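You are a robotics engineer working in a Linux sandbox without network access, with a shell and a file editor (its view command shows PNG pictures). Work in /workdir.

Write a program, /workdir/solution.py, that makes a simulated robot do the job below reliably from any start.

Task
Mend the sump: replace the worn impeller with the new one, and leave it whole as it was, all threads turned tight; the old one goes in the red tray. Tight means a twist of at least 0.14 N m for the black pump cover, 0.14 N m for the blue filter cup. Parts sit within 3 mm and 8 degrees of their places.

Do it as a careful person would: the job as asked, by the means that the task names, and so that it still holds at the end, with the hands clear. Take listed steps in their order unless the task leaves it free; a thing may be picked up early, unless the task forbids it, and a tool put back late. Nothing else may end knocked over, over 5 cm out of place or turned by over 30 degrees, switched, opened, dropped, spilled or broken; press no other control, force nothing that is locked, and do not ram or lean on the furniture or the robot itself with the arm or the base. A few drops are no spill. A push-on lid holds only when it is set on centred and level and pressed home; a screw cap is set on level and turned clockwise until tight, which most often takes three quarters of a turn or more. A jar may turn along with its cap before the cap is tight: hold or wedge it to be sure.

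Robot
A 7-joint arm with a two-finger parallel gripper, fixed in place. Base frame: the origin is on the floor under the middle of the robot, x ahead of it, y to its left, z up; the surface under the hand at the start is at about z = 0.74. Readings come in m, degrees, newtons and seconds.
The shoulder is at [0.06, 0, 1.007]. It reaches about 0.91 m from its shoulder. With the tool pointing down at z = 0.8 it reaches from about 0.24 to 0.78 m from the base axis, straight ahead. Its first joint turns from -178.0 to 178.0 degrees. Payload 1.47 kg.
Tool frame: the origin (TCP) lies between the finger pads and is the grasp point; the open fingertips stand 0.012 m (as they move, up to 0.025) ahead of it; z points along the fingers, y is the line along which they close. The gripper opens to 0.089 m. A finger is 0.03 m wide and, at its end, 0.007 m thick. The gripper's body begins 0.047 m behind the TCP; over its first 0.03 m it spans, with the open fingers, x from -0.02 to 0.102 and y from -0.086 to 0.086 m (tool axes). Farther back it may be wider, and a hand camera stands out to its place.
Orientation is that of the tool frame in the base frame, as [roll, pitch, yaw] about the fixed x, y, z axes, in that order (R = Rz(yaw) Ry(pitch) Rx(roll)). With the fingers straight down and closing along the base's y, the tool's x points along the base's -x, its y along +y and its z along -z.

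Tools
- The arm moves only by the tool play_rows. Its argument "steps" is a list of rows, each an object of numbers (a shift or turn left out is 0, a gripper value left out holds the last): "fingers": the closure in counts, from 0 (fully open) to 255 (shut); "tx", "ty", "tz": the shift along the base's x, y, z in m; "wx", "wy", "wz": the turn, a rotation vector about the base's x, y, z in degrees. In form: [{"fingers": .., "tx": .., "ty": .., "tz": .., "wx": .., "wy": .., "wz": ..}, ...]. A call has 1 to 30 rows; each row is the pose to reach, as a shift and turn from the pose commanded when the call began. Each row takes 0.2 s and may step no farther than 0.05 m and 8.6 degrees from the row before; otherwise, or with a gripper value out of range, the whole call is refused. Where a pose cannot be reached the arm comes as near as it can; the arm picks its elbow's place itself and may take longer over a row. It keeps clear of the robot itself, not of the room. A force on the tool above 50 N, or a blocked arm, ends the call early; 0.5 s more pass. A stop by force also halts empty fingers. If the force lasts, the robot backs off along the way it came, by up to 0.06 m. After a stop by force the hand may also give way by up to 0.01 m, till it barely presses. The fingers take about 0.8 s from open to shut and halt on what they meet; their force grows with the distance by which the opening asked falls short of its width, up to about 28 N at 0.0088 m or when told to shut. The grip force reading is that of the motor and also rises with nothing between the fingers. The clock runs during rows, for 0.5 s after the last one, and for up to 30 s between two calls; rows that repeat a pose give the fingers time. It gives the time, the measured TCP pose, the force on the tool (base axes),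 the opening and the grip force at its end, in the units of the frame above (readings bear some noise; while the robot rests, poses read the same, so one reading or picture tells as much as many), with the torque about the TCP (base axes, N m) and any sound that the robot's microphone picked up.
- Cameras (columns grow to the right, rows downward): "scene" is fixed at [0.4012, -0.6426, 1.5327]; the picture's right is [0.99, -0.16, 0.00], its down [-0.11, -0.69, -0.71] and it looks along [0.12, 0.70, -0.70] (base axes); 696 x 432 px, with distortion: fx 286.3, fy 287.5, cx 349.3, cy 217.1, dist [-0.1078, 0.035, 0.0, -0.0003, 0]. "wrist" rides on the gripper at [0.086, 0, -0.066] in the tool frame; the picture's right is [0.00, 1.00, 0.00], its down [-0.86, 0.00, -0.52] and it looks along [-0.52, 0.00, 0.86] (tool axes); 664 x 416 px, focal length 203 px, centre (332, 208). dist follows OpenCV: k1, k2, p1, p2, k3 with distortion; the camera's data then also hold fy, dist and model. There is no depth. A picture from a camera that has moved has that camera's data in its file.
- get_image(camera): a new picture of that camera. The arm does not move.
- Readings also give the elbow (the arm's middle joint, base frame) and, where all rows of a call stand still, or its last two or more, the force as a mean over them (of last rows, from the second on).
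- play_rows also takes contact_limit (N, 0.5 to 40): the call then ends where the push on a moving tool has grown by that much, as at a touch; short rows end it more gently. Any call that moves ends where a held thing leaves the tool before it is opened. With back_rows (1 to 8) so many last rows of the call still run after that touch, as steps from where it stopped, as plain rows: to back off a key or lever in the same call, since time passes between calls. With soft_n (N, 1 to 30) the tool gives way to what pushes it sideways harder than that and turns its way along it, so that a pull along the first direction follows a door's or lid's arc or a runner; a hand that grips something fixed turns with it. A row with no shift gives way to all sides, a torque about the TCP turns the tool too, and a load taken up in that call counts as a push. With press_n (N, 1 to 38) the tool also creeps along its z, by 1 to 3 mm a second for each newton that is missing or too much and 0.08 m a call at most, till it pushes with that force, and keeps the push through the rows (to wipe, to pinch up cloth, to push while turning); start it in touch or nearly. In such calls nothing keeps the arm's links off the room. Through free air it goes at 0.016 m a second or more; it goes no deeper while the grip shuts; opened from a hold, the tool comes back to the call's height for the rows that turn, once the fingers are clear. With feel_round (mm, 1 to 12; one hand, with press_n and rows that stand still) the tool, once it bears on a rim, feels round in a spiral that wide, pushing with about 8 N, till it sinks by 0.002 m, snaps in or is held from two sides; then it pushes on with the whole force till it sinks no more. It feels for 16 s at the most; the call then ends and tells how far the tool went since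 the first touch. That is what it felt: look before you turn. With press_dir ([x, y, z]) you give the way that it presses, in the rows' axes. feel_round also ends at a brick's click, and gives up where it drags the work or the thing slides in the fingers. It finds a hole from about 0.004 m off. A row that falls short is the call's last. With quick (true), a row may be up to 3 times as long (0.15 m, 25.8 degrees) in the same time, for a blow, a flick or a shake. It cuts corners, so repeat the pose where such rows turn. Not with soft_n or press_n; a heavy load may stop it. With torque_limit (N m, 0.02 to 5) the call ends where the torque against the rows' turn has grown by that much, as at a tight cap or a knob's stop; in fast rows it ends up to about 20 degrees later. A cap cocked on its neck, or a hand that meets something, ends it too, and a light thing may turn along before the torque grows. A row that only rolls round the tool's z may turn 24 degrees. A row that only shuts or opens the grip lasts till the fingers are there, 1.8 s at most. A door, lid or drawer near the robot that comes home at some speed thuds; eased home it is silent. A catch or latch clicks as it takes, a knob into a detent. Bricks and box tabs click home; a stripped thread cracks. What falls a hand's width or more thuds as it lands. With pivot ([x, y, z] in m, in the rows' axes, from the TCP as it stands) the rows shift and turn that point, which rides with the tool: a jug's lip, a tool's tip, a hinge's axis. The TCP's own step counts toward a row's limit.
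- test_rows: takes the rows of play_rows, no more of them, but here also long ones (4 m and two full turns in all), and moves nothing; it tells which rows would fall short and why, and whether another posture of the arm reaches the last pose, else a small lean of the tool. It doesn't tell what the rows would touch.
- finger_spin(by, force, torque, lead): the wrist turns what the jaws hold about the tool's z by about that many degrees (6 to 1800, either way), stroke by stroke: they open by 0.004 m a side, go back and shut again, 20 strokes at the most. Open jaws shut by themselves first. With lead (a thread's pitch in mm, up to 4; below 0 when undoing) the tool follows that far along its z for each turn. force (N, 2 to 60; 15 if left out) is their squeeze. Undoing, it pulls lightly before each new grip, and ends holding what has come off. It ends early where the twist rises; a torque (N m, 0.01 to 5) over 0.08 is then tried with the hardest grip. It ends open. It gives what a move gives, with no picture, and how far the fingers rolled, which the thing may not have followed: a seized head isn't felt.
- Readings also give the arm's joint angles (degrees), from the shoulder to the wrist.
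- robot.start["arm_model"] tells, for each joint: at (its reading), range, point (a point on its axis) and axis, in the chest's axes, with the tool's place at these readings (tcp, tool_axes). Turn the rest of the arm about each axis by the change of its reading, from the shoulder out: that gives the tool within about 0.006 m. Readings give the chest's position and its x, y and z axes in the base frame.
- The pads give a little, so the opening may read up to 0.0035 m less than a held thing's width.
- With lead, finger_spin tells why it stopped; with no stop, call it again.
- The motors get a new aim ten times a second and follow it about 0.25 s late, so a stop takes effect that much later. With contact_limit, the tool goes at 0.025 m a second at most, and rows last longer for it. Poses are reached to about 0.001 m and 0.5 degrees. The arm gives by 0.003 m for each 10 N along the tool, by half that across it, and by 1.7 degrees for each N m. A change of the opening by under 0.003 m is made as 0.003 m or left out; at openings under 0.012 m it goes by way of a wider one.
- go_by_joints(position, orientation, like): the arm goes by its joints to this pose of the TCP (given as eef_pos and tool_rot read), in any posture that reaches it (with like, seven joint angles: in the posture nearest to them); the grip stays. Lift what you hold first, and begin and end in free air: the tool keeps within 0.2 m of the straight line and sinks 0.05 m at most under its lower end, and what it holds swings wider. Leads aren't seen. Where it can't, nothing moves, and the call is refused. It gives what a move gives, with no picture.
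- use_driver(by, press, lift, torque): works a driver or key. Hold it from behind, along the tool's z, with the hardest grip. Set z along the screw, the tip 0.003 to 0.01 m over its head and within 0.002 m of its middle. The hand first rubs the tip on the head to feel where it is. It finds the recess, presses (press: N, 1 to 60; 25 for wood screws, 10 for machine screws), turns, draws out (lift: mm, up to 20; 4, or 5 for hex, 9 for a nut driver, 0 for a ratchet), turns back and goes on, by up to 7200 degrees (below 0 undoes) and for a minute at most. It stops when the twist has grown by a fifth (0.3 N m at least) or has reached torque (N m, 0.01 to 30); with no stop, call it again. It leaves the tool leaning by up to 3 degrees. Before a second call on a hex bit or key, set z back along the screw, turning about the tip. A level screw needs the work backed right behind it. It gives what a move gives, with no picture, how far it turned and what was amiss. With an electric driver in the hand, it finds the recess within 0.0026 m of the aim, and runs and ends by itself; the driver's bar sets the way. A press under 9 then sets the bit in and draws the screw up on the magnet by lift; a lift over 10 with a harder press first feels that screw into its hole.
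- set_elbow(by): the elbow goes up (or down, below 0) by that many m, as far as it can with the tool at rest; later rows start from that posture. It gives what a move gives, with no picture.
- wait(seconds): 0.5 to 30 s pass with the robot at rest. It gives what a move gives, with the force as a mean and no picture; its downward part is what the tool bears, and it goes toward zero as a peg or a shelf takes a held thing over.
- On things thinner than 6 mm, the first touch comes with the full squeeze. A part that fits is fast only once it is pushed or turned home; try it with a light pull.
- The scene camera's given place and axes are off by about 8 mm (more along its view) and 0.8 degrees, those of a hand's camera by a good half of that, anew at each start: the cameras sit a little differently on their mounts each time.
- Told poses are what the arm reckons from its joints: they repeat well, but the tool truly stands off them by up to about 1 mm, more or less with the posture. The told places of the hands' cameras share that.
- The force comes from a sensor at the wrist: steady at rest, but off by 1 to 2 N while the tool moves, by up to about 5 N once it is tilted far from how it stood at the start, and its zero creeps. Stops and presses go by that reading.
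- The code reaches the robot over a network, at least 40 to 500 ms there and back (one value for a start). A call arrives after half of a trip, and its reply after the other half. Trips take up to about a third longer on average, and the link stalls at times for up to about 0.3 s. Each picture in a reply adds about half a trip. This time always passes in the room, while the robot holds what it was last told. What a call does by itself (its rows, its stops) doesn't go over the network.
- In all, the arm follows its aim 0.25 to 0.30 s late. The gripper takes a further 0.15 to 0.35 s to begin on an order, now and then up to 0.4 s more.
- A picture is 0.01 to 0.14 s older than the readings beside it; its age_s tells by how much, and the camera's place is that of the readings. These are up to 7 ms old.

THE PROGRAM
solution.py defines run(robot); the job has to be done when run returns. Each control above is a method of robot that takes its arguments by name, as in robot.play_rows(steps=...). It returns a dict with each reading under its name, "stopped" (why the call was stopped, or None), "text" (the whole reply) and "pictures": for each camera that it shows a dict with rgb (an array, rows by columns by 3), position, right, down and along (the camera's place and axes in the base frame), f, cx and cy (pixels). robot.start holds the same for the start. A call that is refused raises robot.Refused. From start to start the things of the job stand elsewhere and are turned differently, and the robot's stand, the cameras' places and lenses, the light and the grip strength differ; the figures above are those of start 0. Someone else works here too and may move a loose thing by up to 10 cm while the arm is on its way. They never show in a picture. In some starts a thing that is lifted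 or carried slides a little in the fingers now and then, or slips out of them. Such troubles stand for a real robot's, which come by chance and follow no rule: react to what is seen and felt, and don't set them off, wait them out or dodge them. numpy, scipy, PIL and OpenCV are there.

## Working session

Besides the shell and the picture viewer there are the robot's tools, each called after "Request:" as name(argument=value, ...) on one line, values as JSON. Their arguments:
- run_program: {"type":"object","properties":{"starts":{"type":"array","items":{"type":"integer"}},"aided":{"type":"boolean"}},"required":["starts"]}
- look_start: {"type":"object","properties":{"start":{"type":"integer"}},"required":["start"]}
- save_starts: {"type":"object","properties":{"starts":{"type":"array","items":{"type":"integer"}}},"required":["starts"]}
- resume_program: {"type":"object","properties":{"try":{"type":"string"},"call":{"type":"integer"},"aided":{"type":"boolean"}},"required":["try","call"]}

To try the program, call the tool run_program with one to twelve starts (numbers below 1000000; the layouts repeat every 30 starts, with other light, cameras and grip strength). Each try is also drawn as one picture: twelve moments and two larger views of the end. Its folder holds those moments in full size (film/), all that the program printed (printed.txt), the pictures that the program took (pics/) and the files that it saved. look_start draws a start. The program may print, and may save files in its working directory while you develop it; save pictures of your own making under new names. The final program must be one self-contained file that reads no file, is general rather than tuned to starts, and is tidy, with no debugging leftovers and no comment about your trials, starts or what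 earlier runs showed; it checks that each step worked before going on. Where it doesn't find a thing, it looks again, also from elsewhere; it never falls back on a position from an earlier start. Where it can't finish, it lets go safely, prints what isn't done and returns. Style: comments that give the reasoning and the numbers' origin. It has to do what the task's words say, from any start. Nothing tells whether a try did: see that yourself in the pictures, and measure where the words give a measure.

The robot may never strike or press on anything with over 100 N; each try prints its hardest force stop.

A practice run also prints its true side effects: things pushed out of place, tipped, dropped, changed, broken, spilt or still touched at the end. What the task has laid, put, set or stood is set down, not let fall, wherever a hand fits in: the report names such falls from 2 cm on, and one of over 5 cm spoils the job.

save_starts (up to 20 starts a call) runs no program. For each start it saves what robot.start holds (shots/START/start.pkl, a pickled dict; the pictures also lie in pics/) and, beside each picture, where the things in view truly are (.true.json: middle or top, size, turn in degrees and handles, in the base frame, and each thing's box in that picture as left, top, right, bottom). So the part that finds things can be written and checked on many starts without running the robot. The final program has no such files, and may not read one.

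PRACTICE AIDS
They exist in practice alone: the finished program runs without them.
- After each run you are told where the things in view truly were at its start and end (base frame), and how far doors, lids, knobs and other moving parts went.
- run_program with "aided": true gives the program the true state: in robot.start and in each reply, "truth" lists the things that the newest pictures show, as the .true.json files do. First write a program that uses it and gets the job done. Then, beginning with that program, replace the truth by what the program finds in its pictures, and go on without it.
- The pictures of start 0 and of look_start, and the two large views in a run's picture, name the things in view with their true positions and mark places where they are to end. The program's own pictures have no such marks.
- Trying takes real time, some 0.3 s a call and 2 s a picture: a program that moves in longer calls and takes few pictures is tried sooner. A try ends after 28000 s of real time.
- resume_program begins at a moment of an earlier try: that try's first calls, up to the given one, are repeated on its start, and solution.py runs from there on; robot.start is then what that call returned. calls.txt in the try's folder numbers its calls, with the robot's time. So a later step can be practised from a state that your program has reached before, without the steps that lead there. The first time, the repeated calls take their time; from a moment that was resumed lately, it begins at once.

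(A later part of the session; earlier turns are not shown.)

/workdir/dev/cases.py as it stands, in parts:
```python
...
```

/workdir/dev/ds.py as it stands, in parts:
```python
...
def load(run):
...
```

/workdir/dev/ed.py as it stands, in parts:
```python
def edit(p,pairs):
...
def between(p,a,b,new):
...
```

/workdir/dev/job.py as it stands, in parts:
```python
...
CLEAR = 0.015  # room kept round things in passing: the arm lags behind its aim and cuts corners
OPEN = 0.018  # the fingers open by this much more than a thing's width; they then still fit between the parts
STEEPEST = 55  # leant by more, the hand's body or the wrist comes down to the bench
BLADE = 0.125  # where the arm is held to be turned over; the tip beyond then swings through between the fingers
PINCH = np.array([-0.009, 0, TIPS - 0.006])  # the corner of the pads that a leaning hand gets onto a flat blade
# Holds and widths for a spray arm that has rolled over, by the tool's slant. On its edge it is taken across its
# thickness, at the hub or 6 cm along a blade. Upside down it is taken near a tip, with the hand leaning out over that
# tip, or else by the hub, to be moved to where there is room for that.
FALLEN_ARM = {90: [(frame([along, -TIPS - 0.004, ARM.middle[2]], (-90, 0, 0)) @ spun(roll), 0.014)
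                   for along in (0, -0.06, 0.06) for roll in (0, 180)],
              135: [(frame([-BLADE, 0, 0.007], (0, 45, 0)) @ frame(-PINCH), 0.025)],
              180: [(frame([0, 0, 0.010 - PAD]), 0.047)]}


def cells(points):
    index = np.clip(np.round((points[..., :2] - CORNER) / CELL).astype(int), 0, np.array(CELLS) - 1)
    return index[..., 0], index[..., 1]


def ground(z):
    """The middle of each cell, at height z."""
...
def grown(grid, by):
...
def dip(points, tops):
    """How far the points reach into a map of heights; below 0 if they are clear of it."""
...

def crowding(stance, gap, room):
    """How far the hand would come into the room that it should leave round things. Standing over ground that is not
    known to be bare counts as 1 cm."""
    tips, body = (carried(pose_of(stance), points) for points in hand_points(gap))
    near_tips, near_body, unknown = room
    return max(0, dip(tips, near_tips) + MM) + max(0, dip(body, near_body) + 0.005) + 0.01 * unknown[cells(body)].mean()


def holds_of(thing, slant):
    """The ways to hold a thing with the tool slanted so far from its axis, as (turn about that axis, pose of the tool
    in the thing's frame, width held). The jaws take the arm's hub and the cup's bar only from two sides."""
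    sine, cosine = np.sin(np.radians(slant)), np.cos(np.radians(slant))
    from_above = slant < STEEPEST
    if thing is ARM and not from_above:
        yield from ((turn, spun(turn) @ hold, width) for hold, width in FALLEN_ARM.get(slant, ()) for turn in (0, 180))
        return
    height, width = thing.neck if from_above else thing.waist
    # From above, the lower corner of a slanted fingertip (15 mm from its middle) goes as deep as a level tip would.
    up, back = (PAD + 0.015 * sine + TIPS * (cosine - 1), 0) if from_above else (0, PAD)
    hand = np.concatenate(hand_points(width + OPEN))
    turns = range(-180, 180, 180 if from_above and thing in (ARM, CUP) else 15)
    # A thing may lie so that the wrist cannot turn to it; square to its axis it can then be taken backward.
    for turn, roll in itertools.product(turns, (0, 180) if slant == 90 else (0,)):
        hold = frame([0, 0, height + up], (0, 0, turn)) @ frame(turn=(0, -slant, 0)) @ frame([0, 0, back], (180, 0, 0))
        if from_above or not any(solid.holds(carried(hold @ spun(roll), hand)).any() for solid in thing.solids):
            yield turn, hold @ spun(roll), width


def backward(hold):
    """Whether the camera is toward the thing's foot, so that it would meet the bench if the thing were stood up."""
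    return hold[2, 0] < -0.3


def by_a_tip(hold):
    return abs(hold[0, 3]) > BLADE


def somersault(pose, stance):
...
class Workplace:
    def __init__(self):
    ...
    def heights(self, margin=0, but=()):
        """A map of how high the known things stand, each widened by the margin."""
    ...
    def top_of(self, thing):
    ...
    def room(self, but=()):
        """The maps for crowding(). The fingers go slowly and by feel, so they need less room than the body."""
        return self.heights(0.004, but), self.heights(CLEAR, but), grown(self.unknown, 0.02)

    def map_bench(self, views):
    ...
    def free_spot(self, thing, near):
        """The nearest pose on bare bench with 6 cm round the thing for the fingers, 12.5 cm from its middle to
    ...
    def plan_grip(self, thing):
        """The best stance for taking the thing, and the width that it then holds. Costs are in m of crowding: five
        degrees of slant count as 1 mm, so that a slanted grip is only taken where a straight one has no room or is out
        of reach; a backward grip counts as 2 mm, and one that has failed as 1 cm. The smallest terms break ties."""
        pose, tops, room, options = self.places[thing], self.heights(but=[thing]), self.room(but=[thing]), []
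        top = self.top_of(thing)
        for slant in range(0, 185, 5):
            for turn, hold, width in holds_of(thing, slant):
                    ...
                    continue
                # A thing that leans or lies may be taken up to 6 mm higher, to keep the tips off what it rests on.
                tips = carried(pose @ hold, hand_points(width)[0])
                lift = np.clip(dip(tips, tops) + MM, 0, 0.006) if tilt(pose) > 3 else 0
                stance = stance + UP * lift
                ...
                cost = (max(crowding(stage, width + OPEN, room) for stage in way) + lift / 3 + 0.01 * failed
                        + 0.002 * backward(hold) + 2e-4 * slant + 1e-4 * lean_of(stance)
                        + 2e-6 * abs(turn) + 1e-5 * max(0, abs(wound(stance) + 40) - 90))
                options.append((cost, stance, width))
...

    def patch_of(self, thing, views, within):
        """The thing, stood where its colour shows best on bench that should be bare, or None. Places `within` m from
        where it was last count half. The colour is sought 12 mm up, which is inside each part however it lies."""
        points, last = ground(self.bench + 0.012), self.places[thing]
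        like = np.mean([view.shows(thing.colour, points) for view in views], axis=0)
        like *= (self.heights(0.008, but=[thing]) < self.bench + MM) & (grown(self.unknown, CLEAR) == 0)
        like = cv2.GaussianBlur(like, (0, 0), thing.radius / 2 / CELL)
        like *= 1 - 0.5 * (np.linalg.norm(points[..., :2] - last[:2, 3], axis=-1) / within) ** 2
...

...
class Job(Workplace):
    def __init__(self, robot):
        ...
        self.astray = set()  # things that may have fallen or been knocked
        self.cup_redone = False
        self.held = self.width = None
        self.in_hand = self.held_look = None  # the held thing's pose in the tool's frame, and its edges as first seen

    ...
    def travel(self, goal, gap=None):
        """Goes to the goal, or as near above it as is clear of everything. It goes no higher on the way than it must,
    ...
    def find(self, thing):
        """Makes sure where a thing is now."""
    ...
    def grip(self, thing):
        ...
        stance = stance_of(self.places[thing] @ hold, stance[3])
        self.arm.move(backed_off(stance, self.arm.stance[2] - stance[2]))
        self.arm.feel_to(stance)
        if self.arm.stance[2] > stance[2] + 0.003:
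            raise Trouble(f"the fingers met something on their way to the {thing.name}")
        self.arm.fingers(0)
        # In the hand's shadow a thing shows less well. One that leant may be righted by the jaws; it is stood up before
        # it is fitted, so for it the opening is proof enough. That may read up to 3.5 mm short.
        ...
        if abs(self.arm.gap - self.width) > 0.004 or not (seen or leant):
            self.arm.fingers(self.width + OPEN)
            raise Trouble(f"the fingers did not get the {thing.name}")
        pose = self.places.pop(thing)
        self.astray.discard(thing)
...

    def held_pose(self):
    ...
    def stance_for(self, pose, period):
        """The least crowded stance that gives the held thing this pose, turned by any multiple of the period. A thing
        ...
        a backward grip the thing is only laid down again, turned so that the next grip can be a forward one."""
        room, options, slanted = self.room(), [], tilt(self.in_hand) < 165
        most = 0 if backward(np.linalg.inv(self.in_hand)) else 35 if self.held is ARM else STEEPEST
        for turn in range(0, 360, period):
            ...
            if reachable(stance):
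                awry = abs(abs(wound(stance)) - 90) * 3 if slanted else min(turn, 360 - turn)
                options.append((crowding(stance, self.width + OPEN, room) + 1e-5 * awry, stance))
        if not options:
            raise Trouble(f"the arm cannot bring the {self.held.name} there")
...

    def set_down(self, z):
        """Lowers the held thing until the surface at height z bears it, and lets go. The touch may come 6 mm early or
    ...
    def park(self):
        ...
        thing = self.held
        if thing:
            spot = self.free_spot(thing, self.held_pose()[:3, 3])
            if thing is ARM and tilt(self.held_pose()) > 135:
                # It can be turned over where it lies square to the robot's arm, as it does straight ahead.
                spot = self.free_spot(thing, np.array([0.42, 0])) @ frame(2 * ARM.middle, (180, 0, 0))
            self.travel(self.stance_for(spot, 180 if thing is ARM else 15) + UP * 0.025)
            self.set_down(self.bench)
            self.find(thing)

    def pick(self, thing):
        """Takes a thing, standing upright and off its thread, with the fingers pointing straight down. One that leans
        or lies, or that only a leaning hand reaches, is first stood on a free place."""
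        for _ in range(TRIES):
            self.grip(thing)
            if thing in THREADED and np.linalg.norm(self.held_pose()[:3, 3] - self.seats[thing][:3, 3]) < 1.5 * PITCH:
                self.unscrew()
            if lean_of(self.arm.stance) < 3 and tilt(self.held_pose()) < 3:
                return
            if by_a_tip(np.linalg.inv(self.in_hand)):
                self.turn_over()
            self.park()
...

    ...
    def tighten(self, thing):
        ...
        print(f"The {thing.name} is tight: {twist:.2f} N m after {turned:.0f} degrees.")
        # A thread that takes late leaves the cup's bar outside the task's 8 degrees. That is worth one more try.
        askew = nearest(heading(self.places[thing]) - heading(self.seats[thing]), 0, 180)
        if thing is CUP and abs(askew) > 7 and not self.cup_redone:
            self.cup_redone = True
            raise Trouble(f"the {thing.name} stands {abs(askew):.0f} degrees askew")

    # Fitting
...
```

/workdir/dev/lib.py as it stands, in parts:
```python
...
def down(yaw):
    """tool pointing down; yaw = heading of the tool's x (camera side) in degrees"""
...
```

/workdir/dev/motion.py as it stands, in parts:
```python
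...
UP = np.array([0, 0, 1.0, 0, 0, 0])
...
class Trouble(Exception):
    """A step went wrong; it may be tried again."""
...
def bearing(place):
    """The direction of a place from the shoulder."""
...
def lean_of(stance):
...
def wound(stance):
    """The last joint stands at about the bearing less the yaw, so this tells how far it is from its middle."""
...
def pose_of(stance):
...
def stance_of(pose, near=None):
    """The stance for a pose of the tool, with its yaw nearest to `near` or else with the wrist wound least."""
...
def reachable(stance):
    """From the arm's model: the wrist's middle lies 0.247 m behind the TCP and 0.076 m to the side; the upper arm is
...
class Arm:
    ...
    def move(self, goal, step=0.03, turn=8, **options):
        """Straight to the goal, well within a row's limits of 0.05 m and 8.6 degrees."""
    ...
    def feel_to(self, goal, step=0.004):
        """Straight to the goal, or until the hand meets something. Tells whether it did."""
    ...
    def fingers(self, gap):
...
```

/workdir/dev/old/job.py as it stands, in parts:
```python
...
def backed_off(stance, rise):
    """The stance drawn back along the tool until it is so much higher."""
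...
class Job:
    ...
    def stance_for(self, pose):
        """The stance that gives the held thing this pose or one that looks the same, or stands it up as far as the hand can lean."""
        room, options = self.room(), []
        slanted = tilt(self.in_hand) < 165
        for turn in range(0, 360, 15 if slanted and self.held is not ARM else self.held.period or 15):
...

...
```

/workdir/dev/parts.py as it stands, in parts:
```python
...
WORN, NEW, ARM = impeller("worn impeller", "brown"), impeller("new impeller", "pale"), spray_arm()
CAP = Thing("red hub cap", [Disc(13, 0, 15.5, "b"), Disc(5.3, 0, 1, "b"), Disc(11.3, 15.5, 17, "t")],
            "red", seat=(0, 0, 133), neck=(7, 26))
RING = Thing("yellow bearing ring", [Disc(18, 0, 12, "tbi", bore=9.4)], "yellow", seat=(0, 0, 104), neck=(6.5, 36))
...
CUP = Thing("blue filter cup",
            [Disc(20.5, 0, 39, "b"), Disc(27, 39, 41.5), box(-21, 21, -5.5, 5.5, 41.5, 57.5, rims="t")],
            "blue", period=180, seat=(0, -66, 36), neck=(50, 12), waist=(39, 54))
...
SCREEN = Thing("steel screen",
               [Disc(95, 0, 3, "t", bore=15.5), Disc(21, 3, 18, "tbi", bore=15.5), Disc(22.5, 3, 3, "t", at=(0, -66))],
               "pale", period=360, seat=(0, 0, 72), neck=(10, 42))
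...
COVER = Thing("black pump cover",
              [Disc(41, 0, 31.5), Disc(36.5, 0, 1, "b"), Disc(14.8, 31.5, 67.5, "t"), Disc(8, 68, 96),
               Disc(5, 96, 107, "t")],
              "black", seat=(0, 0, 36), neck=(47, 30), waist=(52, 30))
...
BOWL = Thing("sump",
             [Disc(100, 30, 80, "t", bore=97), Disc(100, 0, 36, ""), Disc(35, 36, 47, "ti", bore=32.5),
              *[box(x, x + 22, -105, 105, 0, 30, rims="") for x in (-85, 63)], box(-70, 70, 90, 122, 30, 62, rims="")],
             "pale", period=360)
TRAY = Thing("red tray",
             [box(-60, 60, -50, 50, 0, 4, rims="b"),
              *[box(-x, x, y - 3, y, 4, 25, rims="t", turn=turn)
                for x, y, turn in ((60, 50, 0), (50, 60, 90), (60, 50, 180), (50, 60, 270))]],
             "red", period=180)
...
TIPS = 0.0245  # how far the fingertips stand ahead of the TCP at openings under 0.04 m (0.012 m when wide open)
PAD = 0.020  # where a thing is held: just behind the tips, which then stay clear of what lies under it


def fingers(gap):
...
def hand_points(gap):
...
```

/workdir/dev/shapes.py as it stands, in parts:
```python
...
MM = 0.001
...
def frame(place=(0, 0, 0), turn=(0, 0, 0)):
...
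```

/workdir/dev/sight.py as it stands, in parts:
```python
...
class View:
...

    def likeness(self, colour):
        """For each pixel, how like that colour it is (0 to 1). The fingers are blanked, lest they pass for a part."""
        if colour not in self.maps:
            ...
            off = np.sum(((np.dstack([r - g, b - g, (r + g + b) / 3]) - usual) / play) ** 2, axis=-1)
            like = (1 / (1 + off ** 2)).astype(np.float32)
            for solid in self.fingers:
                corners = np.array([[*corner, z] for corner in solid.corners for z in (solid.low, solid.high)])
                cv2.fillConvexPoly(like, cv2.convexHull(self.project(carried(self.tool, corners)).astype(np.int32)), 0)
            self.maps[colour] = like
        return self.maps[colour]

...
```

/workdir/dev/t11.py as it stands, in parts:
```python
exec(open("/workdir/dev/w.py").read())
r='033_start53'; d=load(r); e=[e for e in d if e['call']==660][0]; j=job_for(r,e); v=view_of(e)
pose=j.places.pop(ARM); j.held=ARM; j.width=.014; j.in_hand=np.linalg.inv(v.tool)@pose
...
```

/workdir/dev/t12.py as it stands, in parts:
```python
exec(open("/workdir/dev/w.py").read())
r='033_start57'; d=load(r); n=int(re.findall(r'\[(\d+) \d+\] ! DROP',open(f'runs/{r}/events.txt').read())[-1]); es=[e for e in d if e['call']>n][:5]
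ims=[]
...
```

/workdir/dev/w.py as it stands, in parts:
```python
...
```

View /tmp/a.png

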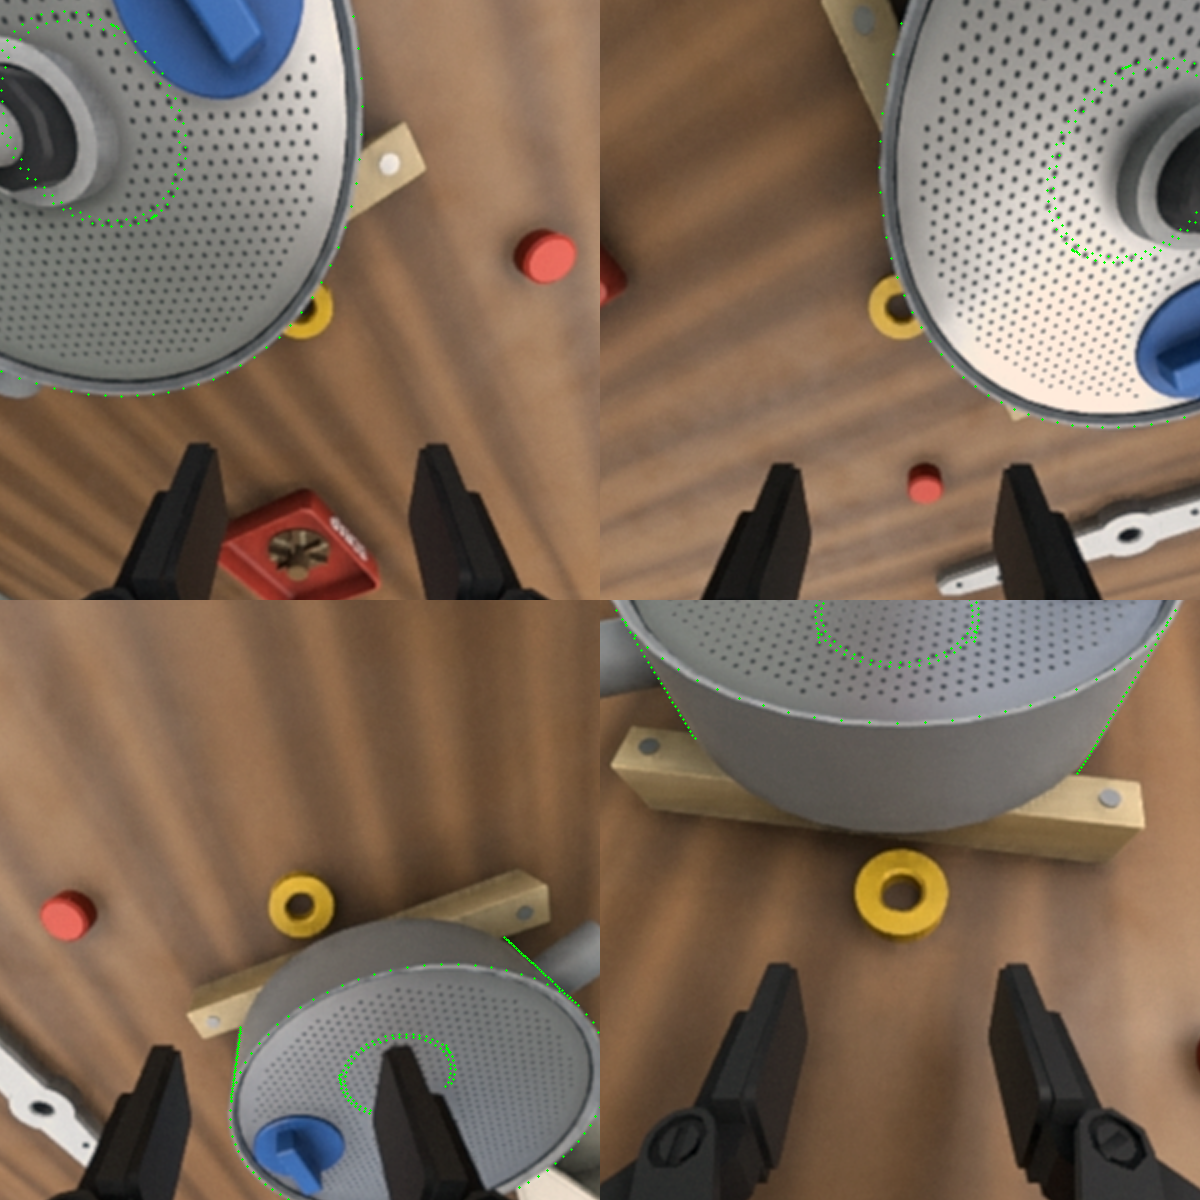

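```bash
cd /workdir; mkdir -p dev/bak034; cp dev/shapes.py dev/parts.py dev/sight.py dev/motion.py dev/job.py solution.py dev/bak034/; cat dev/ed.py; python3 - <<'E'
exec(open('/workdir/dev/ed.py').read())
edit('sight.py' if False else '/workdir/dev/sight.py',[
('''            like = (1 / (1 + off ** 2)).astype(np.float32)
            for solid in self.fingers:
                corners = np.array([[*corner, z] for corner in solid.corners for z in (solid.low, solid.high)])
                cv2.fillConvexPoly(like, cv2.convexHull(self.project(carried(self.tool, corners)).astype(np.int32)), 0)
            self.maps[colour] = like
''','''            self.maps[colour] = (self.uncovered() / (1 + off ** 2)).astype(np.float32)
'''),
('''    def likeness(self, colour):
''','''    def uncovered(self, things=()):
        """For each pixel, 0 if it lies within the outline of a finger or of one of these things, else 1."""
        mask = np.ones(self.rgb.shape[:2], np.float32)
        for points in (*[carried(self.tool, solid.lattice(0.1)) for solid in self.fingers],
                       *[carried(pose, thing.flesh) for thing, pose in things]):
            cv2.fillConvexPoly(mask, cv2.convexHull(self.project(points).astype(np.int32)), 0)
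        return mask

    def likeness(self, colour):
''')])
E
cat > dev/t13.py <<'E'
exec(open("/workdir/dev/w.py").read())
r='033_start55'; d=load(r); es=[e for e in d if 244<e['call']<252]
ims=[]
for e in es[:2]:
    v=view_of(e); m=v.uncovered([(t,p) for t,p in others_of(e) if t is not COVER]); im=np.clip(v.rgb+(1-m)[...,None]*[0,70,0],0,255).astype(np.uint8); ims.append(im)
cv2.imwrite('/tmp/a.png',np.hstack(ims)[...,::-1])
E
python3 dev/t13.py
```

```text
def edit(p,pairs):
    p='/workdir/dev/'+p; s=open(p).read()
    for a,b in pairs:
        assert s.count(a)==1,(p,a,s.count(a)); s=s.replace(a,b)
    open(p,'w').write(s)
def between(p,a,b,new):
    p='/workdir/dev/'+p; s=open(p).read(); i=s.index(a); j=s.index(b,i); open(p,'w').write(s[:i]+new+s[j:])Traceback (most recent call last):
  File "<stdin>", line 2, in <module>
  File "<string>", line 2, in edit
FileNotFoundError: [Errno 2] No such file or directory: '/workdir/dev//workdir/dev/sight.py'
Traceback (most recent call last):
  File "/workdir/dev/t13.py", line 5, in <module>
    v=view_of(e); m=v.uncovered([(t,p) for t,p in others_of(e) if t is not COVER]); im=np.clip(v.rgb+(1-m)[...,None]*[0,70,0],0,255).astype(np.uint8); ims.append(im)
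                    ^^^^^^^^^^^
AttributeError: 'View' object has no attribute 'uncovered'
```

View /tmp/a.png

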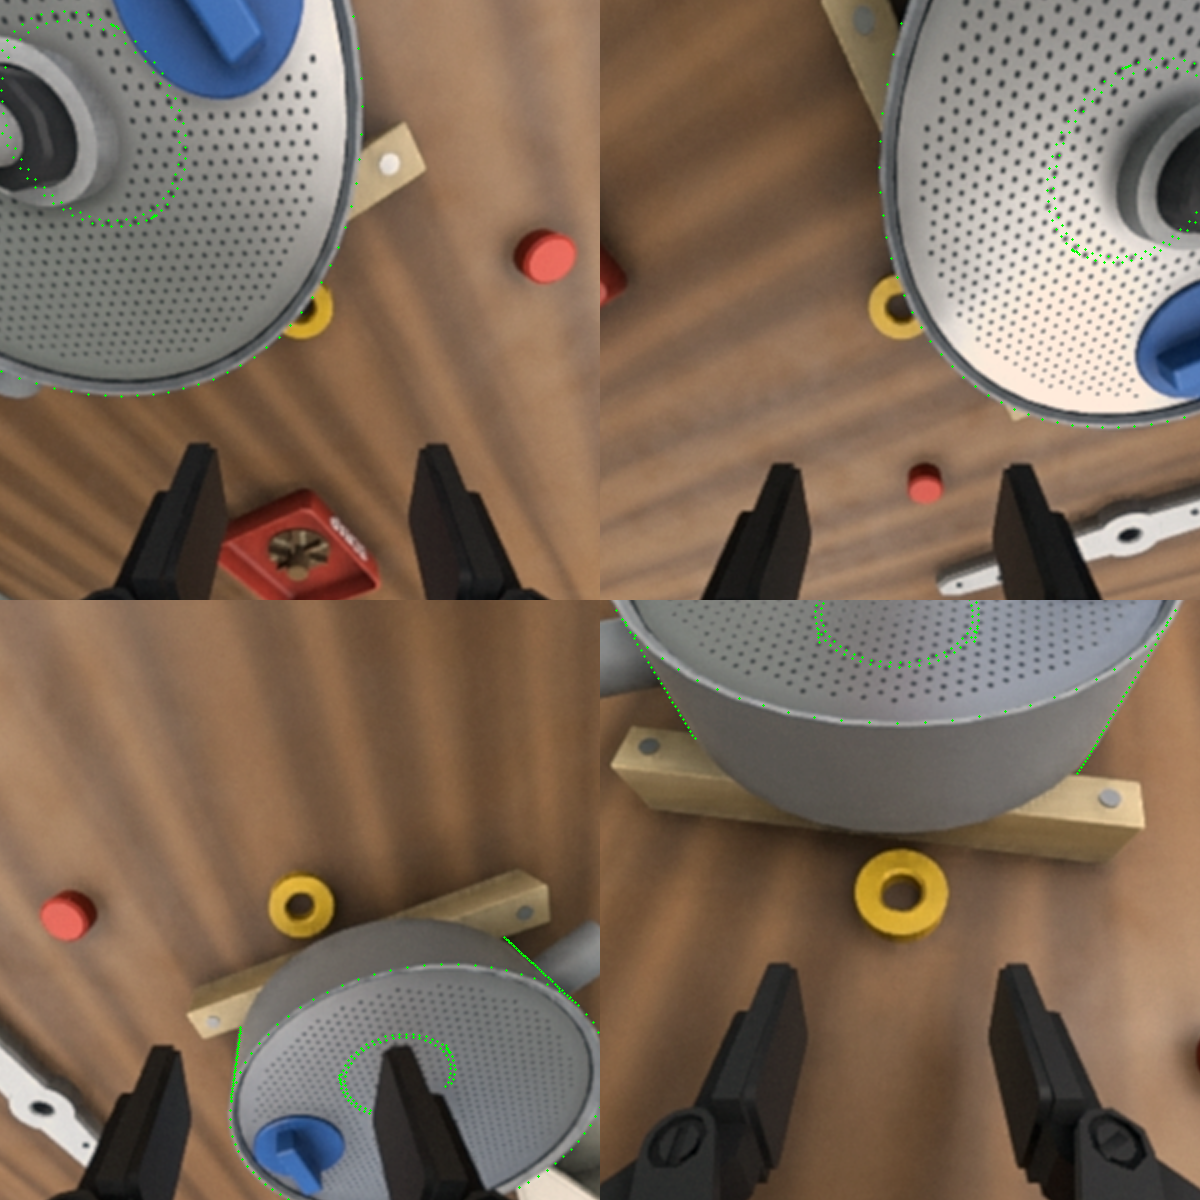

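```bash
cd /workdir; python3 - <<'E'
exec(open('/workdir/dev/ed.py').read())
edit('sight.py',[
('''            like = (1 / (1 + off ** 2)).astype(np.float32)
            for solid in self.fingers:
                corners = np.array([[*corner, z] for corner in solid.corners for z in (solid.low, solid.high)])
                cv2.fillConvexPoly(like, cv2.convexHull(self.project(carried(self.tool, corners)).astype(np.int32)), 0)
            self.maps[colour] = like
''','''            self.maps[colour] = (self.uncovered() / (1 + off ** 2)).astype(np.float32)
'''),
('''    def likeness(self, colour):
''','''    def uncovered(self, things=()):
        """For each pixel, 0 if it lies within the outline of a finger or of one of these things, else 1."""
        mask = np.ones(self.rgb.shape[:2], np.float32)
        for points in (*[carried(self.tool, solid.lattice(0.1)) for solid in self.fingers],
                       *[carried(pose, thing.flesh) for thing, pose in things]):
            cv2.fillConvexPoly(mask, cv2.convexHull(self.project(points).astype(np.int32)), 0)
        return mask

    def likeness(self, colour):
''')])
E
python3 dev/t13.py && echo ok
```

```text
ok
```

View /tmp/a.png

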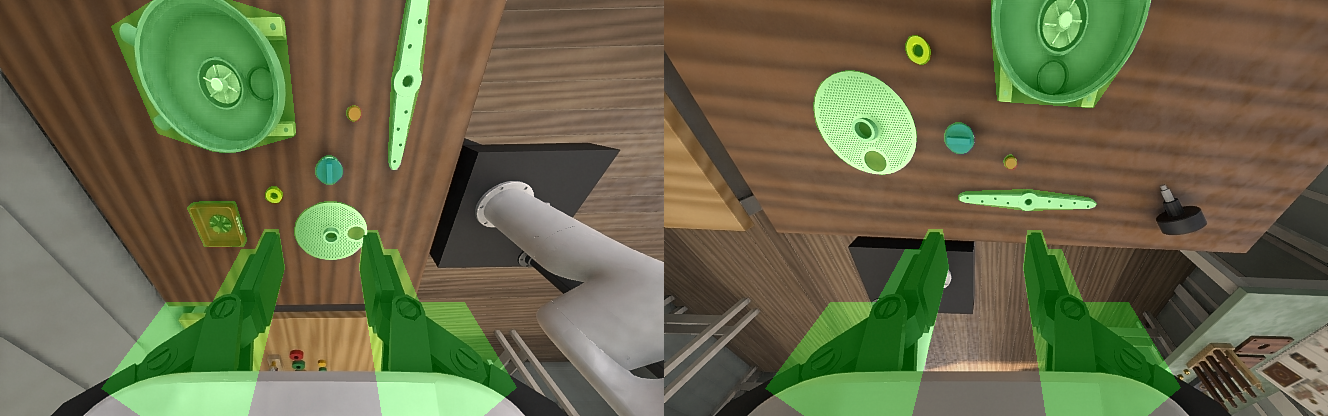

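```bash
cd /workdir; python3 - <<'E'
exec(open('/workdir/dev/ed.py').read())
edit('parts.py',[
('''PAD = 0.020  # where a thing is held: just behind the tips, which then stay clear of what lies under it
''','''PAD = 0.020  # where a thing is held: just behind the tips, which then stay clear of what lies under it
PALM = box(-20, 35, -86, 86, -50, -47)  # the front of the gripper's body, which fills the bottom of each picture
''')])
edit('sight.py',[
('''0 if it lies within the outline of a finger or of one of these things''','''0 if it lies within the outline of the hand or of one of these things'''),
('''for solid in self.fingers],
''','''for solid in (*self.fingers, PALM)],
'''),
('''(0 to 1). The fingers are blanked, lest they pass for a part.''','''(0 to 1). The hand is blanked, lest it pass for a part.''')])
between('job.py','BLADE = 0.125','\n\ndef cells','''BLADE = 0.125  # where the arm is held to be turned over; the tip beyond then swings through between the fingers
PINCH = np.array([-0.009, 0, TIPS - 0.006])  # the corner of the pads that a leaning hand gets onto a flat blade
# More holds and widths for a spray arm that has fallen, by the tool's slant. Where the hub is too near the sump, it is
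# taken by a blade. On its edge it is taken across its thickness. Upside down it is taken near a tip, with the hand
# leaning out over that tip, or else it is first moved to where there is room for that.
BLADES = ((-0.12, 0.025), (-0.08, 0.029), (0.08, 0.029), (0.12, 0.025))
FALLEN_ARM = {0: [(frame([along, 0, 0.006 + PAD], (180, 0, 0)), width) for along, width in BLADES],
              90: [(frame([along, -TIPS - 0.004, ARM.middle[2]], (-90, 0, 0)) @ spun(roll), 0.014)
                   for along in (0, -0.06, 0.06) for roll in (0, 180)],
              135: [(frame([-BLADE, 0, 0.007], (0, 45, 0)) @ frame(-PINCH), 0.025)],
              180: [(frame([along, 0, 0.010 - PAD]), width) for along, width in ((0, 0.047), *BLADES)]}
''')
between('job.py','def crowding','def backward','''def crowding(stance, gap, room):
    """How far the hand would come into things. The fingers go slowly and by feel, so they should keep 4 mm away, and
    the body 15 mm; to do without that room counts as no more than its width. Standing over ground that is not known
    to be bare counts as 1 cm."""
    tips, body = (carried(pose_of(stance), points) for points in hand_points(gap))
    tops, near_tips, near_body, unknown = room
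    return (np.clip(dip(tips, near_tips) + MM, 0, 0.004 + max(0, dip(tips, tops)))
            + np.clip(dip(body, near_body) + 0.005, 0, CLEAR + max(0, dip(body, tops)))
            + 0.01 * unknown[cells(body)].mean())


def holds_of(thing, slant):
    """The ways to hold a thing with the tool slanted so far from its axis, as (turn about that axis, pose of the tool
    in the thing's frame, width held). The jaws take the arm's hub and the cup's bar only from two sides."""
    sine, cosine = np.sin(np.radians(slant)), np.cos(np.radians(slant))
    from_above = slant < STEEPEST
    if thing is ARM:
        yield from ((turn, spun(turn) @ hold, width) for hold, width in FALLEN_ARM.get(slant, ()) for turn in (0, 180))
        if not from_above:
            return
    height, width = thing.neck if from_above else thing.waist
    if from_above:
        # The lower corner of a slanted fingertip (15 mm from its middle) goes as deep as a level tip would, and no
        # farther than to the thing's axis.
        place, back = [min(0, 0.015 * cosine - TIPS * sine), 0, height + PAD + 0.015 * sine + TIPS * (cosine - 1)], 0
    else:
        place, back = [0, 0, height], PAD
    hand = np.concatenate(hand_points(width + OPEN))
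    turns = range(-180, 180, 180 if from_above and thing in (ARM, CUP) else 15)
    # A thing may lie so that the wrist cannot turn to it; square to its axis it can then be taken backward.
    for turn, roll in itertools.product(turns, (0, 180) if slant == 90 else (0,)):
        hold = spun(turn) @ frame(place, (0, -slant, 0)) @ frame([0, 0, back], (180, 0, 0)) @ spun(roll)
        if from_above or not any(solid.holds(carried(hold, hand)).any() for solid in thing.solids):
            yield turn, hold, width


''')
edit('job.py',[
('''def by_a_tip(hold):
    return abs(hold[0, 3]) > BLADE
''','''def off_axis(hold):
    return np.linalg.norm(hold[:2, 3])


def by_a_tip(hold):
    return off_axis(hold) > BLADE and 120 > 180 - tilt(hold) - 30 > 90
'''),
('''        """The maps for crowding(). The fingers go slowly and by feel, so they need less room than the body."""
        return self.heights(0.004, but), self.heights(CLEAR, but), grown(self.unknown, 0.02)
''','''        """The maps for crowding()."""
        return *(self.heights(margin, but) for margin in (0, 0.004, CLEAR)), grown(self.unknown, 0.02)
'''),
('''        of reach; a backward grip counts as 2 mm, and one that has failed as 1 cm. The smallest terms break ties."""
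        pose, tops, room, options = self.places[thing], self.heights(but=[thing]), self.room(but=[thing]), []
        top = self.top_of(thing)
''','''        of reach; a backward grip counts as 2 mm, one by a blade as 4 to 6 mm, and one that has failed as 1 cm. The
        smallest terms break ties."""
        pose, top, room, options = self.places[thing], self.top_of(thing), self.room(but=[thing]), []
'''),
('''lift = np.clip(dip(tips, tops) + MM, 0, 0.006)''','''lift = np.clip(dip(tips, room[0]) + MM, 0, 0.006)'''),
('''                        + 0.002 * backward(hold) + 2e-4 * slant + 1e-4 * lean_of(stance)
''','''                        + 0.002 * backward(hold) + off_axis(hold) / 20 + 2e-4 * slant + 1e-4 * lean_of(stance)
'''),
('''        """The thing, stood where its colour shows best on bench that should be bare, or None. Places `within` m from
        where it was last count half. The colour is sought 12 mm up, which is inside each part however it lies."""
        points, last = ground(self.bench + 0.012), self.places[thing]
        like = np.mean([view.shows(thing.colour, points) for view in views], axis=0)
        like *= (self.heights(0.008, but=[thing]) < self.bench + MM) & (grown(self.unknown, CLEAR) == 0)
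''','''        """The thing, stood where its colour shows best on bench that should be bare, or None. The colour is sought
        12 mm up, which is inside each part however it lies, in the pictures that have a free view of the place. Places
        `within` m from where the thing was last count half, and so do those that only one picture shows."""
        points, last = ground(self.bench + 0.012), self.places[thing]
        others = [(other, pose) for other, pose in self.places.items() if other is not thing]
        free = np.array([sample(view.uncovered(others), view.project(points)) for view in views])
        like = np.sum(free * [view.shows(thing.colour, points) for view in views], axis=0) / (free.sum(axis=0) + 1)
        like *= grown(self.unknown, CLEAR) == 0
'''),
])
E
python3 - <<'E'
exec(open('/workdir/dev/w.py').read())
for t,h,w in holds_of(ARM,135): print(off_axis(h),tilt(h))
E
```

```text
0.13171751442127222 45.00000000000001
0.13171751442127222 45.00000000000001
```

```bash
cd /workdir; python3 - <<'E'
exec(open('/workdir/dev/ed.py').read())
edit('job.py',[
('''    return off_axis(hold) > BLADE and 120 > 180 - tilt(hold) - 30 > 90
''','''    return off_axis(hold) > BLADE
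'''),
('''BLADES = ((-0.12, 0.025), (-0.08, 0.029), (0.08, 0.029), (0.12, 0.025))''','''BLADES = ((-0.115, 0.026), (-0.08, 0.029), (0.08, 0.029), (0.115, 0.026))'''),
('''        self.arm.move(backed_off(stance, self.arm.stance[2] - stance[2]))
        self.arm.feel_to(stance)
        if self.arm.stance[2] > stance[2] + 0.003:
            raise Trouble(f"the fingers met something on their way to the {thing.name}")
        self.arm.fingers(0)
''','''        over = backed_off(stance, self.arm.stance[2] - stance[2])
        self.arm.move(over)
        self.arm.feel_to(stance)
        # After a leaning grip the thing is stood up and taken anew, so such a grip may fall a little more short.
        if self.arm.stance[2] > stance[2] + (0.003 if lean_of(stance) < 3 else 0.008):
            self.arm.move(over, step=0.01)
            raise Trouble(f"the fingers met something on their way to the {thing.name}")
        self.arm.fingers(0)
'''),
('''            self.arm.fingers(self.width + OPEN)
            raise Trouble(f"the fingers did not get''','''            self.arm.fingers(self.width + OPEN)
            self.arm.move(over, step=0.01)
            raise Trouble(f"the fingers did not get'''),
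('''        room, options, slanted = self.room(), [], tilt(self.in_hand) < 165
''','''        room, options = self.room(), []
'''),
('''                awry = abs(abs(wound(stance)) - 90) * 3 if slanted else min(turn, 360 - turn)
                options.append((crowding(stance, self.width + OPEN, room) + 1e-5 * awry, stance))
''','''                outward = abs(pose_of(stance)[:2, 2] @ spun(bearing(stance))[:2, 0])
                cost = crowding(stance, self.width + OPEN, room) + 0.003 * outward + 1e-5 * min(turn, 360 - turn)
                if self.held is ARM:  # it is so long that a turn may bring it over other things
                    cost += max(0, dip(carried(pose @ spun(turn), ARM.flesh), room[2]))
                options.append((cost, stance))
'''),
('''        if thing:
            spot = self.free_spot(thing, self.held_pose()[:3, 3])
            if thing is ARM and tilt(self.held_pose()) > 135:
                # It can be turned over where it lies square to the robot's arm, as it does straight ahead.
                spot = self.free_spot(thing, np.array([0.42, 0])) @ frame(2 * ARM.middle, (180, 0, 0))
            self.travel(self.stance_for(spot, 180 if thing is ARM else 15) + UP * 0.025)
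            self.set_down(self.bench)
            self.find(thing)
''','''        if thing:
            self.draw_out()
            spot, rolled = self.free_spot(thing, self.held_pose()[:3, 3]), tilt(self.held_pose())
            if thing is ARM and rolled > 135:
                # It can be turned over where it lies square to the robot's arm, as it does straight ahead.
                spot = self.free_spot(thing, np.array([0.42, 0])) @ frame(2 * ARM.middle, (180, 0, 0))
            # The arm keeps the heading for which its place was chosen, unless the hand has to lean far to lay it flat.
            self.travel(self.stance_for(spot, 180 if thing is ARM and not 45 < rolled < 135 else 15) + UP * 0.025)
            self.set_down(self.bench)
            self.find(thing)

    def draw_out(self):
        """The bowl stands 30 mm over the bench. A held thing that may be under its edge is first drawn 3 cm outward."""
        points = carried(self.held_pose(), self.held.flesh) - self.places[BOWL][:3, 3]
        low = points[points[:, 2] < 0.025, :2]
        away = np.linalg.norm(low, axis=1)
        if np.any(away < BOWL.radius + 0.01):
            self.arm.feel_to(self.arm.stance + np.r_[0.03 * low[away.argmin()] / away.min(), 0.002, 0, 0, 0])
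'''),
('''        """Takes a thing, standing upright and off its thread, with the fingers pointing straight down. One that leans
        or lies, or that only a leaning hand reaches, is first stood on a free place."""''',
'''        """Takes a thing by its middle, upright and off its thread, with the fingers pointing straight down. One that
        leans or lies, or that cannot be taken so where it is, is first stood on a free place."""'''),
('''            if lean_of(self.arm.stance) < 3 and tilt(self.held_pose()) < 3:
                return
            if by_a_tip(np.linalg.inv(self.in_hand)):
''','''            hold = np.linalg.inv(self.in_hand)
            if lean_of(self.arm.stance) < 3 and tilt(self.held_pose()) < 3 and off_axis(hold) < 0.02:
                return
            if by_a_tip(hold):
'''),
('''        self.cup_redone = False
''','''        self.redone = set()  # parts that have had their one extra go
'''),
('''        # A thread that takes late leaves the cup's bar outside the task's 8 degrees. That is worth one more try.
        askew = nearest(heading(self.places[thing]) - heading(self.seats[thing]), 0, 180)
        if thing is CUP and abs(askew) > 7 and not self.cup_redone:
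            self.cup_redone = True
            raise Trouble(f"the {thing.name} stands {abs(askew):.0f} degrees askew")
''','''        # A thread that takes late leaves the part turned by more than the task's 8 degrees. That is worth one more go.
        askew = abs(nearest(heading(self.places[thing]) - heading(self.seats[thing]), 0, thing.period or 360))
        if askew > 7 and thing not in self.redone:
            self.redone.add(thing)
            raise Trouble(f"the {thing.name} stands {askew:.0f} degrees askew")
'''),
])
E
cat > dev/t14.py <<'E'
exec(open("/workdir/dev/w.py").read())
import time
for r,t in (('033_start52',ARM),('033_start56',ARM),('033_start59',ARM),('033_start57',RING)):
    d=load(r); n=int(re.findall(r'\[(\d+) \d+\] ! DROP',open(f'runs/{r}/events.txt').read())[-1]); e=[e for e in d if e['call']>n][3]; j=job_for(r,e)
    for k in range(3):
        t0=time.time(); s,w=j.plan_grip(t); h=np.linalg.inv(j.places[t])@pose_of(s)
        print(r,(j.places[t][:3,3]-j.places[BOWL][:3,3]),s,w,'off',round(off_axis(h),3),'slant',round(180-tilt(h)),'crowd %.4f'%crowding(s,w+OPEN,j.room(but=[t])),'%.1fs'%(time.time()-t0)); j.barred.append(s)
r='033_start53'; d=load(r); e=[e for e in d if e['call']==660][0]; j=job_for(r,e); v=view_of(e)
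pose=j.places.pop(ARM); j.held=ARM; j.width=.014; j.in_hand=np.linalg.inv(v.tool)@pose
s=j.stance_for(j.free_spot(ARM,pose[:3,3]),15); print(s,wound(s))
for r,t,a,b in (('033_start55',COVER,244,252),('033_start58',CAP,39,47)):
    d=load(r); es=[e for e in d if a<e['call']<b][:3]; j=job_for(r,es[0]); t0=time.time(); p=j.patch_of(t,[view_of(e) for e in es],.6); print(r,None if p is None else p[:3,3],len(es),time.time()-t0)
E
python3 dev/t14.py
```

```text
033_start52 [-0.134 -0.046  0.   ] [  0.519  -0.472   0.766 -88.421  -0.      0.   ] 0.026 off 0.115 slant 0 crowd 0.0000 0.1s
033_start52 [-0.134 -0.046  0.   ] [  0.519  -0.472   0.766 -88.421  -0.      0.   ] 0.026 off 0.115 slant 0 crowd 0.0000 0.1s
033_start52 [-0.134 -0.046  0.   ] [  0.518  -0.437   0.766 -88.421  -0.      0.   ] 0.029 off 0.08 slant 0 crowd 0.0120 0.1s
033_start56 [-0.142 -0.09   0.   ] [  0.491  -0.414   0.766 -98.313   0.      0.   ] 0.026 off 0.115 slant 0 crowd 0.0000 0.1s
033_start56 [-0.142 -0.09   0.   ] [  0.496  -0.38    0.766 -98.313   0.      0.   ] 0.029 off 0.08 slant 0 crowd 0.0083 0.1s
033_start56 [-0.142 -0.09   0.   ] [  0.491  -0.414   0.766 -98.313   0.      0.   ] 0.026 off 0.115 slant 0 crowd 0.0000 0.1s
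033_start59 [-0.151 -0.034  0.   ] [  0.492  -0.374   0.766 -94.399   0.      0.   ] 0.029 off 0.08 slant 0 crowd 0.0000 0.1s
033_start59 [-0.151 -0.034  0.   ] [  0.49   -0.409   0.766 -94.399   0.      0.   ] 0.026 off 0.115 slant 0 crowd 0.0000 0.1s
033_start59 [-0.151 -0.034  0.   ] [  0.492  -0.374   0.766 -94.399   0.      0.   ] 0.029 off 0.08 slant 0 crowd 0.0000 0.1s
033_start57 [-0.017  0.114  0.   ] [ 0.632 -0.146  0.766 97.678  0.     0.   ] 0.036000000000000004 off 0.0 slant 0 crowd 0.0155 0.3s
033_start57 [-0.017  0.114  0.   ] [  0.63   -0.13    0.758 -82.322 -54.507  -7.348] 0.036000000000000004 off 0.016 slant 55 crowd 0.0080 0.4s
033_start57 [-0.017  0.114  0.   ] [ 0.632 -0.146  0.766 97.678  0.     0.   ] 0.036000000000000004 off 0.0 slant 0 crowd 0.0155 0.4s
[  0.285  -0.313   0.752 -59.739  17.629 -30.236] -5.466024403716425
033_start55 [ 0.3   -0.644  0.74 ] 3 0.23403048515319824
033_start58 [0.792 0.096 0.74 ] 3 0.18128585815429688
```

```bash
cd /workdir; cat > dev/t15.py <<'E'
exec(open("/workdir/dev/w.py").read())
r,t='033_start57',RING
d=load(r); n=int(re.findall(r'\[(\d+) \d+\] ! DROP',open(f'runs/{r}/events.txt').read())[-1]); e=[e for e in d if e['call']>n][3]; j=job_for(r,e); room=j.room(but=[t])
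for sl in range(0,60,5):
    o=[]
    for turn,h,w in holds_of(t,sl):
        s=stance_of(j.places[t]@h)
        if reachable(s):
            tips,body=(carried(pose_of(s),p) for p in hand_points(w+OPEN)); o.append(np.array([crowding(s,w+OPEN,room),s[3],dip(tips,room[0]),dip(tips,room[1]),dip(body,room[0]),dip(body,room[2])]))
    print(sl,min(o,key=lambda x:x[0]))
r='033_start58'; d=load(r); es=[e for e in d if 39<e['call']<47][:3]; print(es[0]['places']['red tray'][:3,3],heading(es[0]['places']['red tray']),es[0]['T'].get('tray'))
E
python3 dev/t15.py
```

```text
0 [ 0.015 97.678 -0.004  0.076  0.006  0.006]
5 [ 0.049 97.678  0.033  0.076  0.007  0.007]
10 [ 0.06  97.678  0.042  0.06   0.008  0.008]
15 [ 0.062 97.678  0.043  0.06   0.005  0.01 ]
20 [ 0.066 97.678  0.044  0.059  0.008  0.013]
25 [ 0.07  97.678  0.045  0.053  0.015  0.015]
30 [ 0.074 97.678  0.047  0.054  0.019  0.019]
35 [  0.072 -82.322   0.063   0.063  -0.002   0.003]
40 [  0.067 -82.322   0.057   0.062  -0.022   0.002]
45 [  0.065 -82.322   0.055   0.06   -0.041   0.001]
50 [  0.063 -82.322   0.053   0.059  -0.044   0.   ]
55 [  0.008 -82.322   0.007   0.007  -0.029  -0.029]
[0.751 0.032 0.74 ] -0.176476967812989 None
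```

```bash
cd /workdir; python3 - <<'E'
exec(open('/workdir/dev/ed.py').read())
between('job.py','def crowding','def holds_of','''def crowding(stance, gap, room):
    """How far the hand would come into the room that it should leave round things: 4 mm for the fingers, which go
    slowly and by feel, and 15 mm for the body. Coming into the things themselves counts threefold, and standing over
    ground that is not known to be bare as 1 cm."""
    tips, body = (carried(pose_of(stance), points) for points in hand_points(gap))
    tops, near_tips, near_body, unknown = room
    return (np.clip(dip(tips, near_tips) + MM, 0, 0.004) + np.clip(dip(body, near_body) + 0.005, 0, CLEAR)
            + 3 * max(0, dip(tips, tops), dip(body, tops)) + 0.01 * unknown[cells(body)].mean())


''')
edit('job.py',[
('''                # A thing that leans or lies may be taken up to 6 mm higher, to keep the tips off what it rests on.
''','''                # Unless it is taken upright from above, up to 6 mm more height keep the tips off what it rests on.
'''),
('''0, 0.006) if tilt(pose) > 3 else 0''','''0, 0.006) if tilt(pose) > 3 or slant >= STEEPEST else 0'''),
('''        free = np.array([sample(view.uncovered(others), view.project(points)) for view in views])
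''','''        rim = np.ones((15, 15))  # 7 pixels round each of them, for the errors in their places
        free = np.array([sample(cv2.erode(view.uncovered(others), rim), view.project(points)) for view in views])
''')])
E
python3 dev/t14.py | tail -6
cat > dev/t16.py <<'E'
# plans in all normal states: old against new
exec(open("/workdir/dev/w.py").read())
import collections
old={}
for f in ('shapes','parts','sight','motion','job'): exec(open(f'/workdir/dev/bak034/{f}.py').read(),old)
OB={t.name:t for t in (old[k] for k in 'CAP ARM RING CUP SCREEN COVER WORN NEW TRAY BOWL'.split())}
cnt=collections.Counter()
for run in sorted(glob.glob('/workdir/runs/030_*')+glob.glob('/workdir/runs/028_*')):
    r=run.split('/')[-1]; d=load(r); ev=open(run+'/events.txt').read()
    for n,name in re.findall(r'\[(\d+) \d+\] > plan_grip (.*)',ev):
        es=[e for e in d if e['call']>int(n)]
        if not es or name not in es[0]['places']: continue
        e=es[0]; j=job_for(r,e); t=BYNAME[name]
        o=old['Job'].__new__(old['Job']); old['Workplace'].__init__(o); o.bench=j.bench; o.unknown=j.unknown; o.places={OB[k.name]:p for k,p in j.places.items()}; o.seats={OB[k.name]:p for k,p in j.seats.items()}
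        s,w=j.plan_grip(t); s0,w0=o.plan_grip(OB[name]); c=crowding(s,w+OPEN,j.room(but=[t]))
        same=np.abs(s-s0).max()<1e-4; cnt[name,same]+=1
        if not same or c>.003: print(r,n,name,'tilt %.0f'%tilt(j.places[t]),s0,s,'%.4f'%c)
print(cnt)
E
python3 dev/t16.py > /tmp/o.txt; wc -l /tmp/o.txt; head -40 /tmp/o.txt | cut -c1-200; tail -1 /tmp/o.txt
```

```text
033_start57 [-0.017  0.114  0.   ] [  0.63   -0.13    0.764 -82.322 -54.507  -7.348] 0.036000000000000004 off 0.016 slant 55 crowd 0.0049 0.2s
033_start57 [-0.017  0.114  0.   ] [  0.63   -0.13    0.764 -82.322 -54.507  -7.348] 0.036000000000000004 off 0.016 slant 55 crowd 0.0049 0.3s
033_start57 [-0.017  0.114  0.   ] [ 0.632 -0.146  0.766 97.678  0.     0.   ] 0.036000000000000004 off 0.0 slant 0 crowd 0.0350 0.3s
[  0.285  -0.313   0.752 -59.739  17.629 -30.236] -5.466024403716425
033_start55 [ 0.3   -0.644  0.74 ] 3 0.22323036193847656
033_start58 [0.756 0.1   0.74 ] 3 0.22186827659606934
1 /tmp/o.txt
Counter({('blue filter cup', np.True_): 77, ('black pump cover', np.True_): 71, ('steel screen', np.True_): 51, ('yellow bearing ring', np.True_): 50, ('red hub cap', np.True_): 49, ('grey spray arm',
Counter({('blue filter cup', np.True_): 77, ('black pump cover', np.True_): 71, ('steel screen', np.True_): 51, ('yellow bearing ring', np.True_): 50, ('red hub cap', np.True_): 49, ('grey spray arm', np.True_): 49, ('new impeller', np.True_): 30, ('worn impeller', np.True_): 23})
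```

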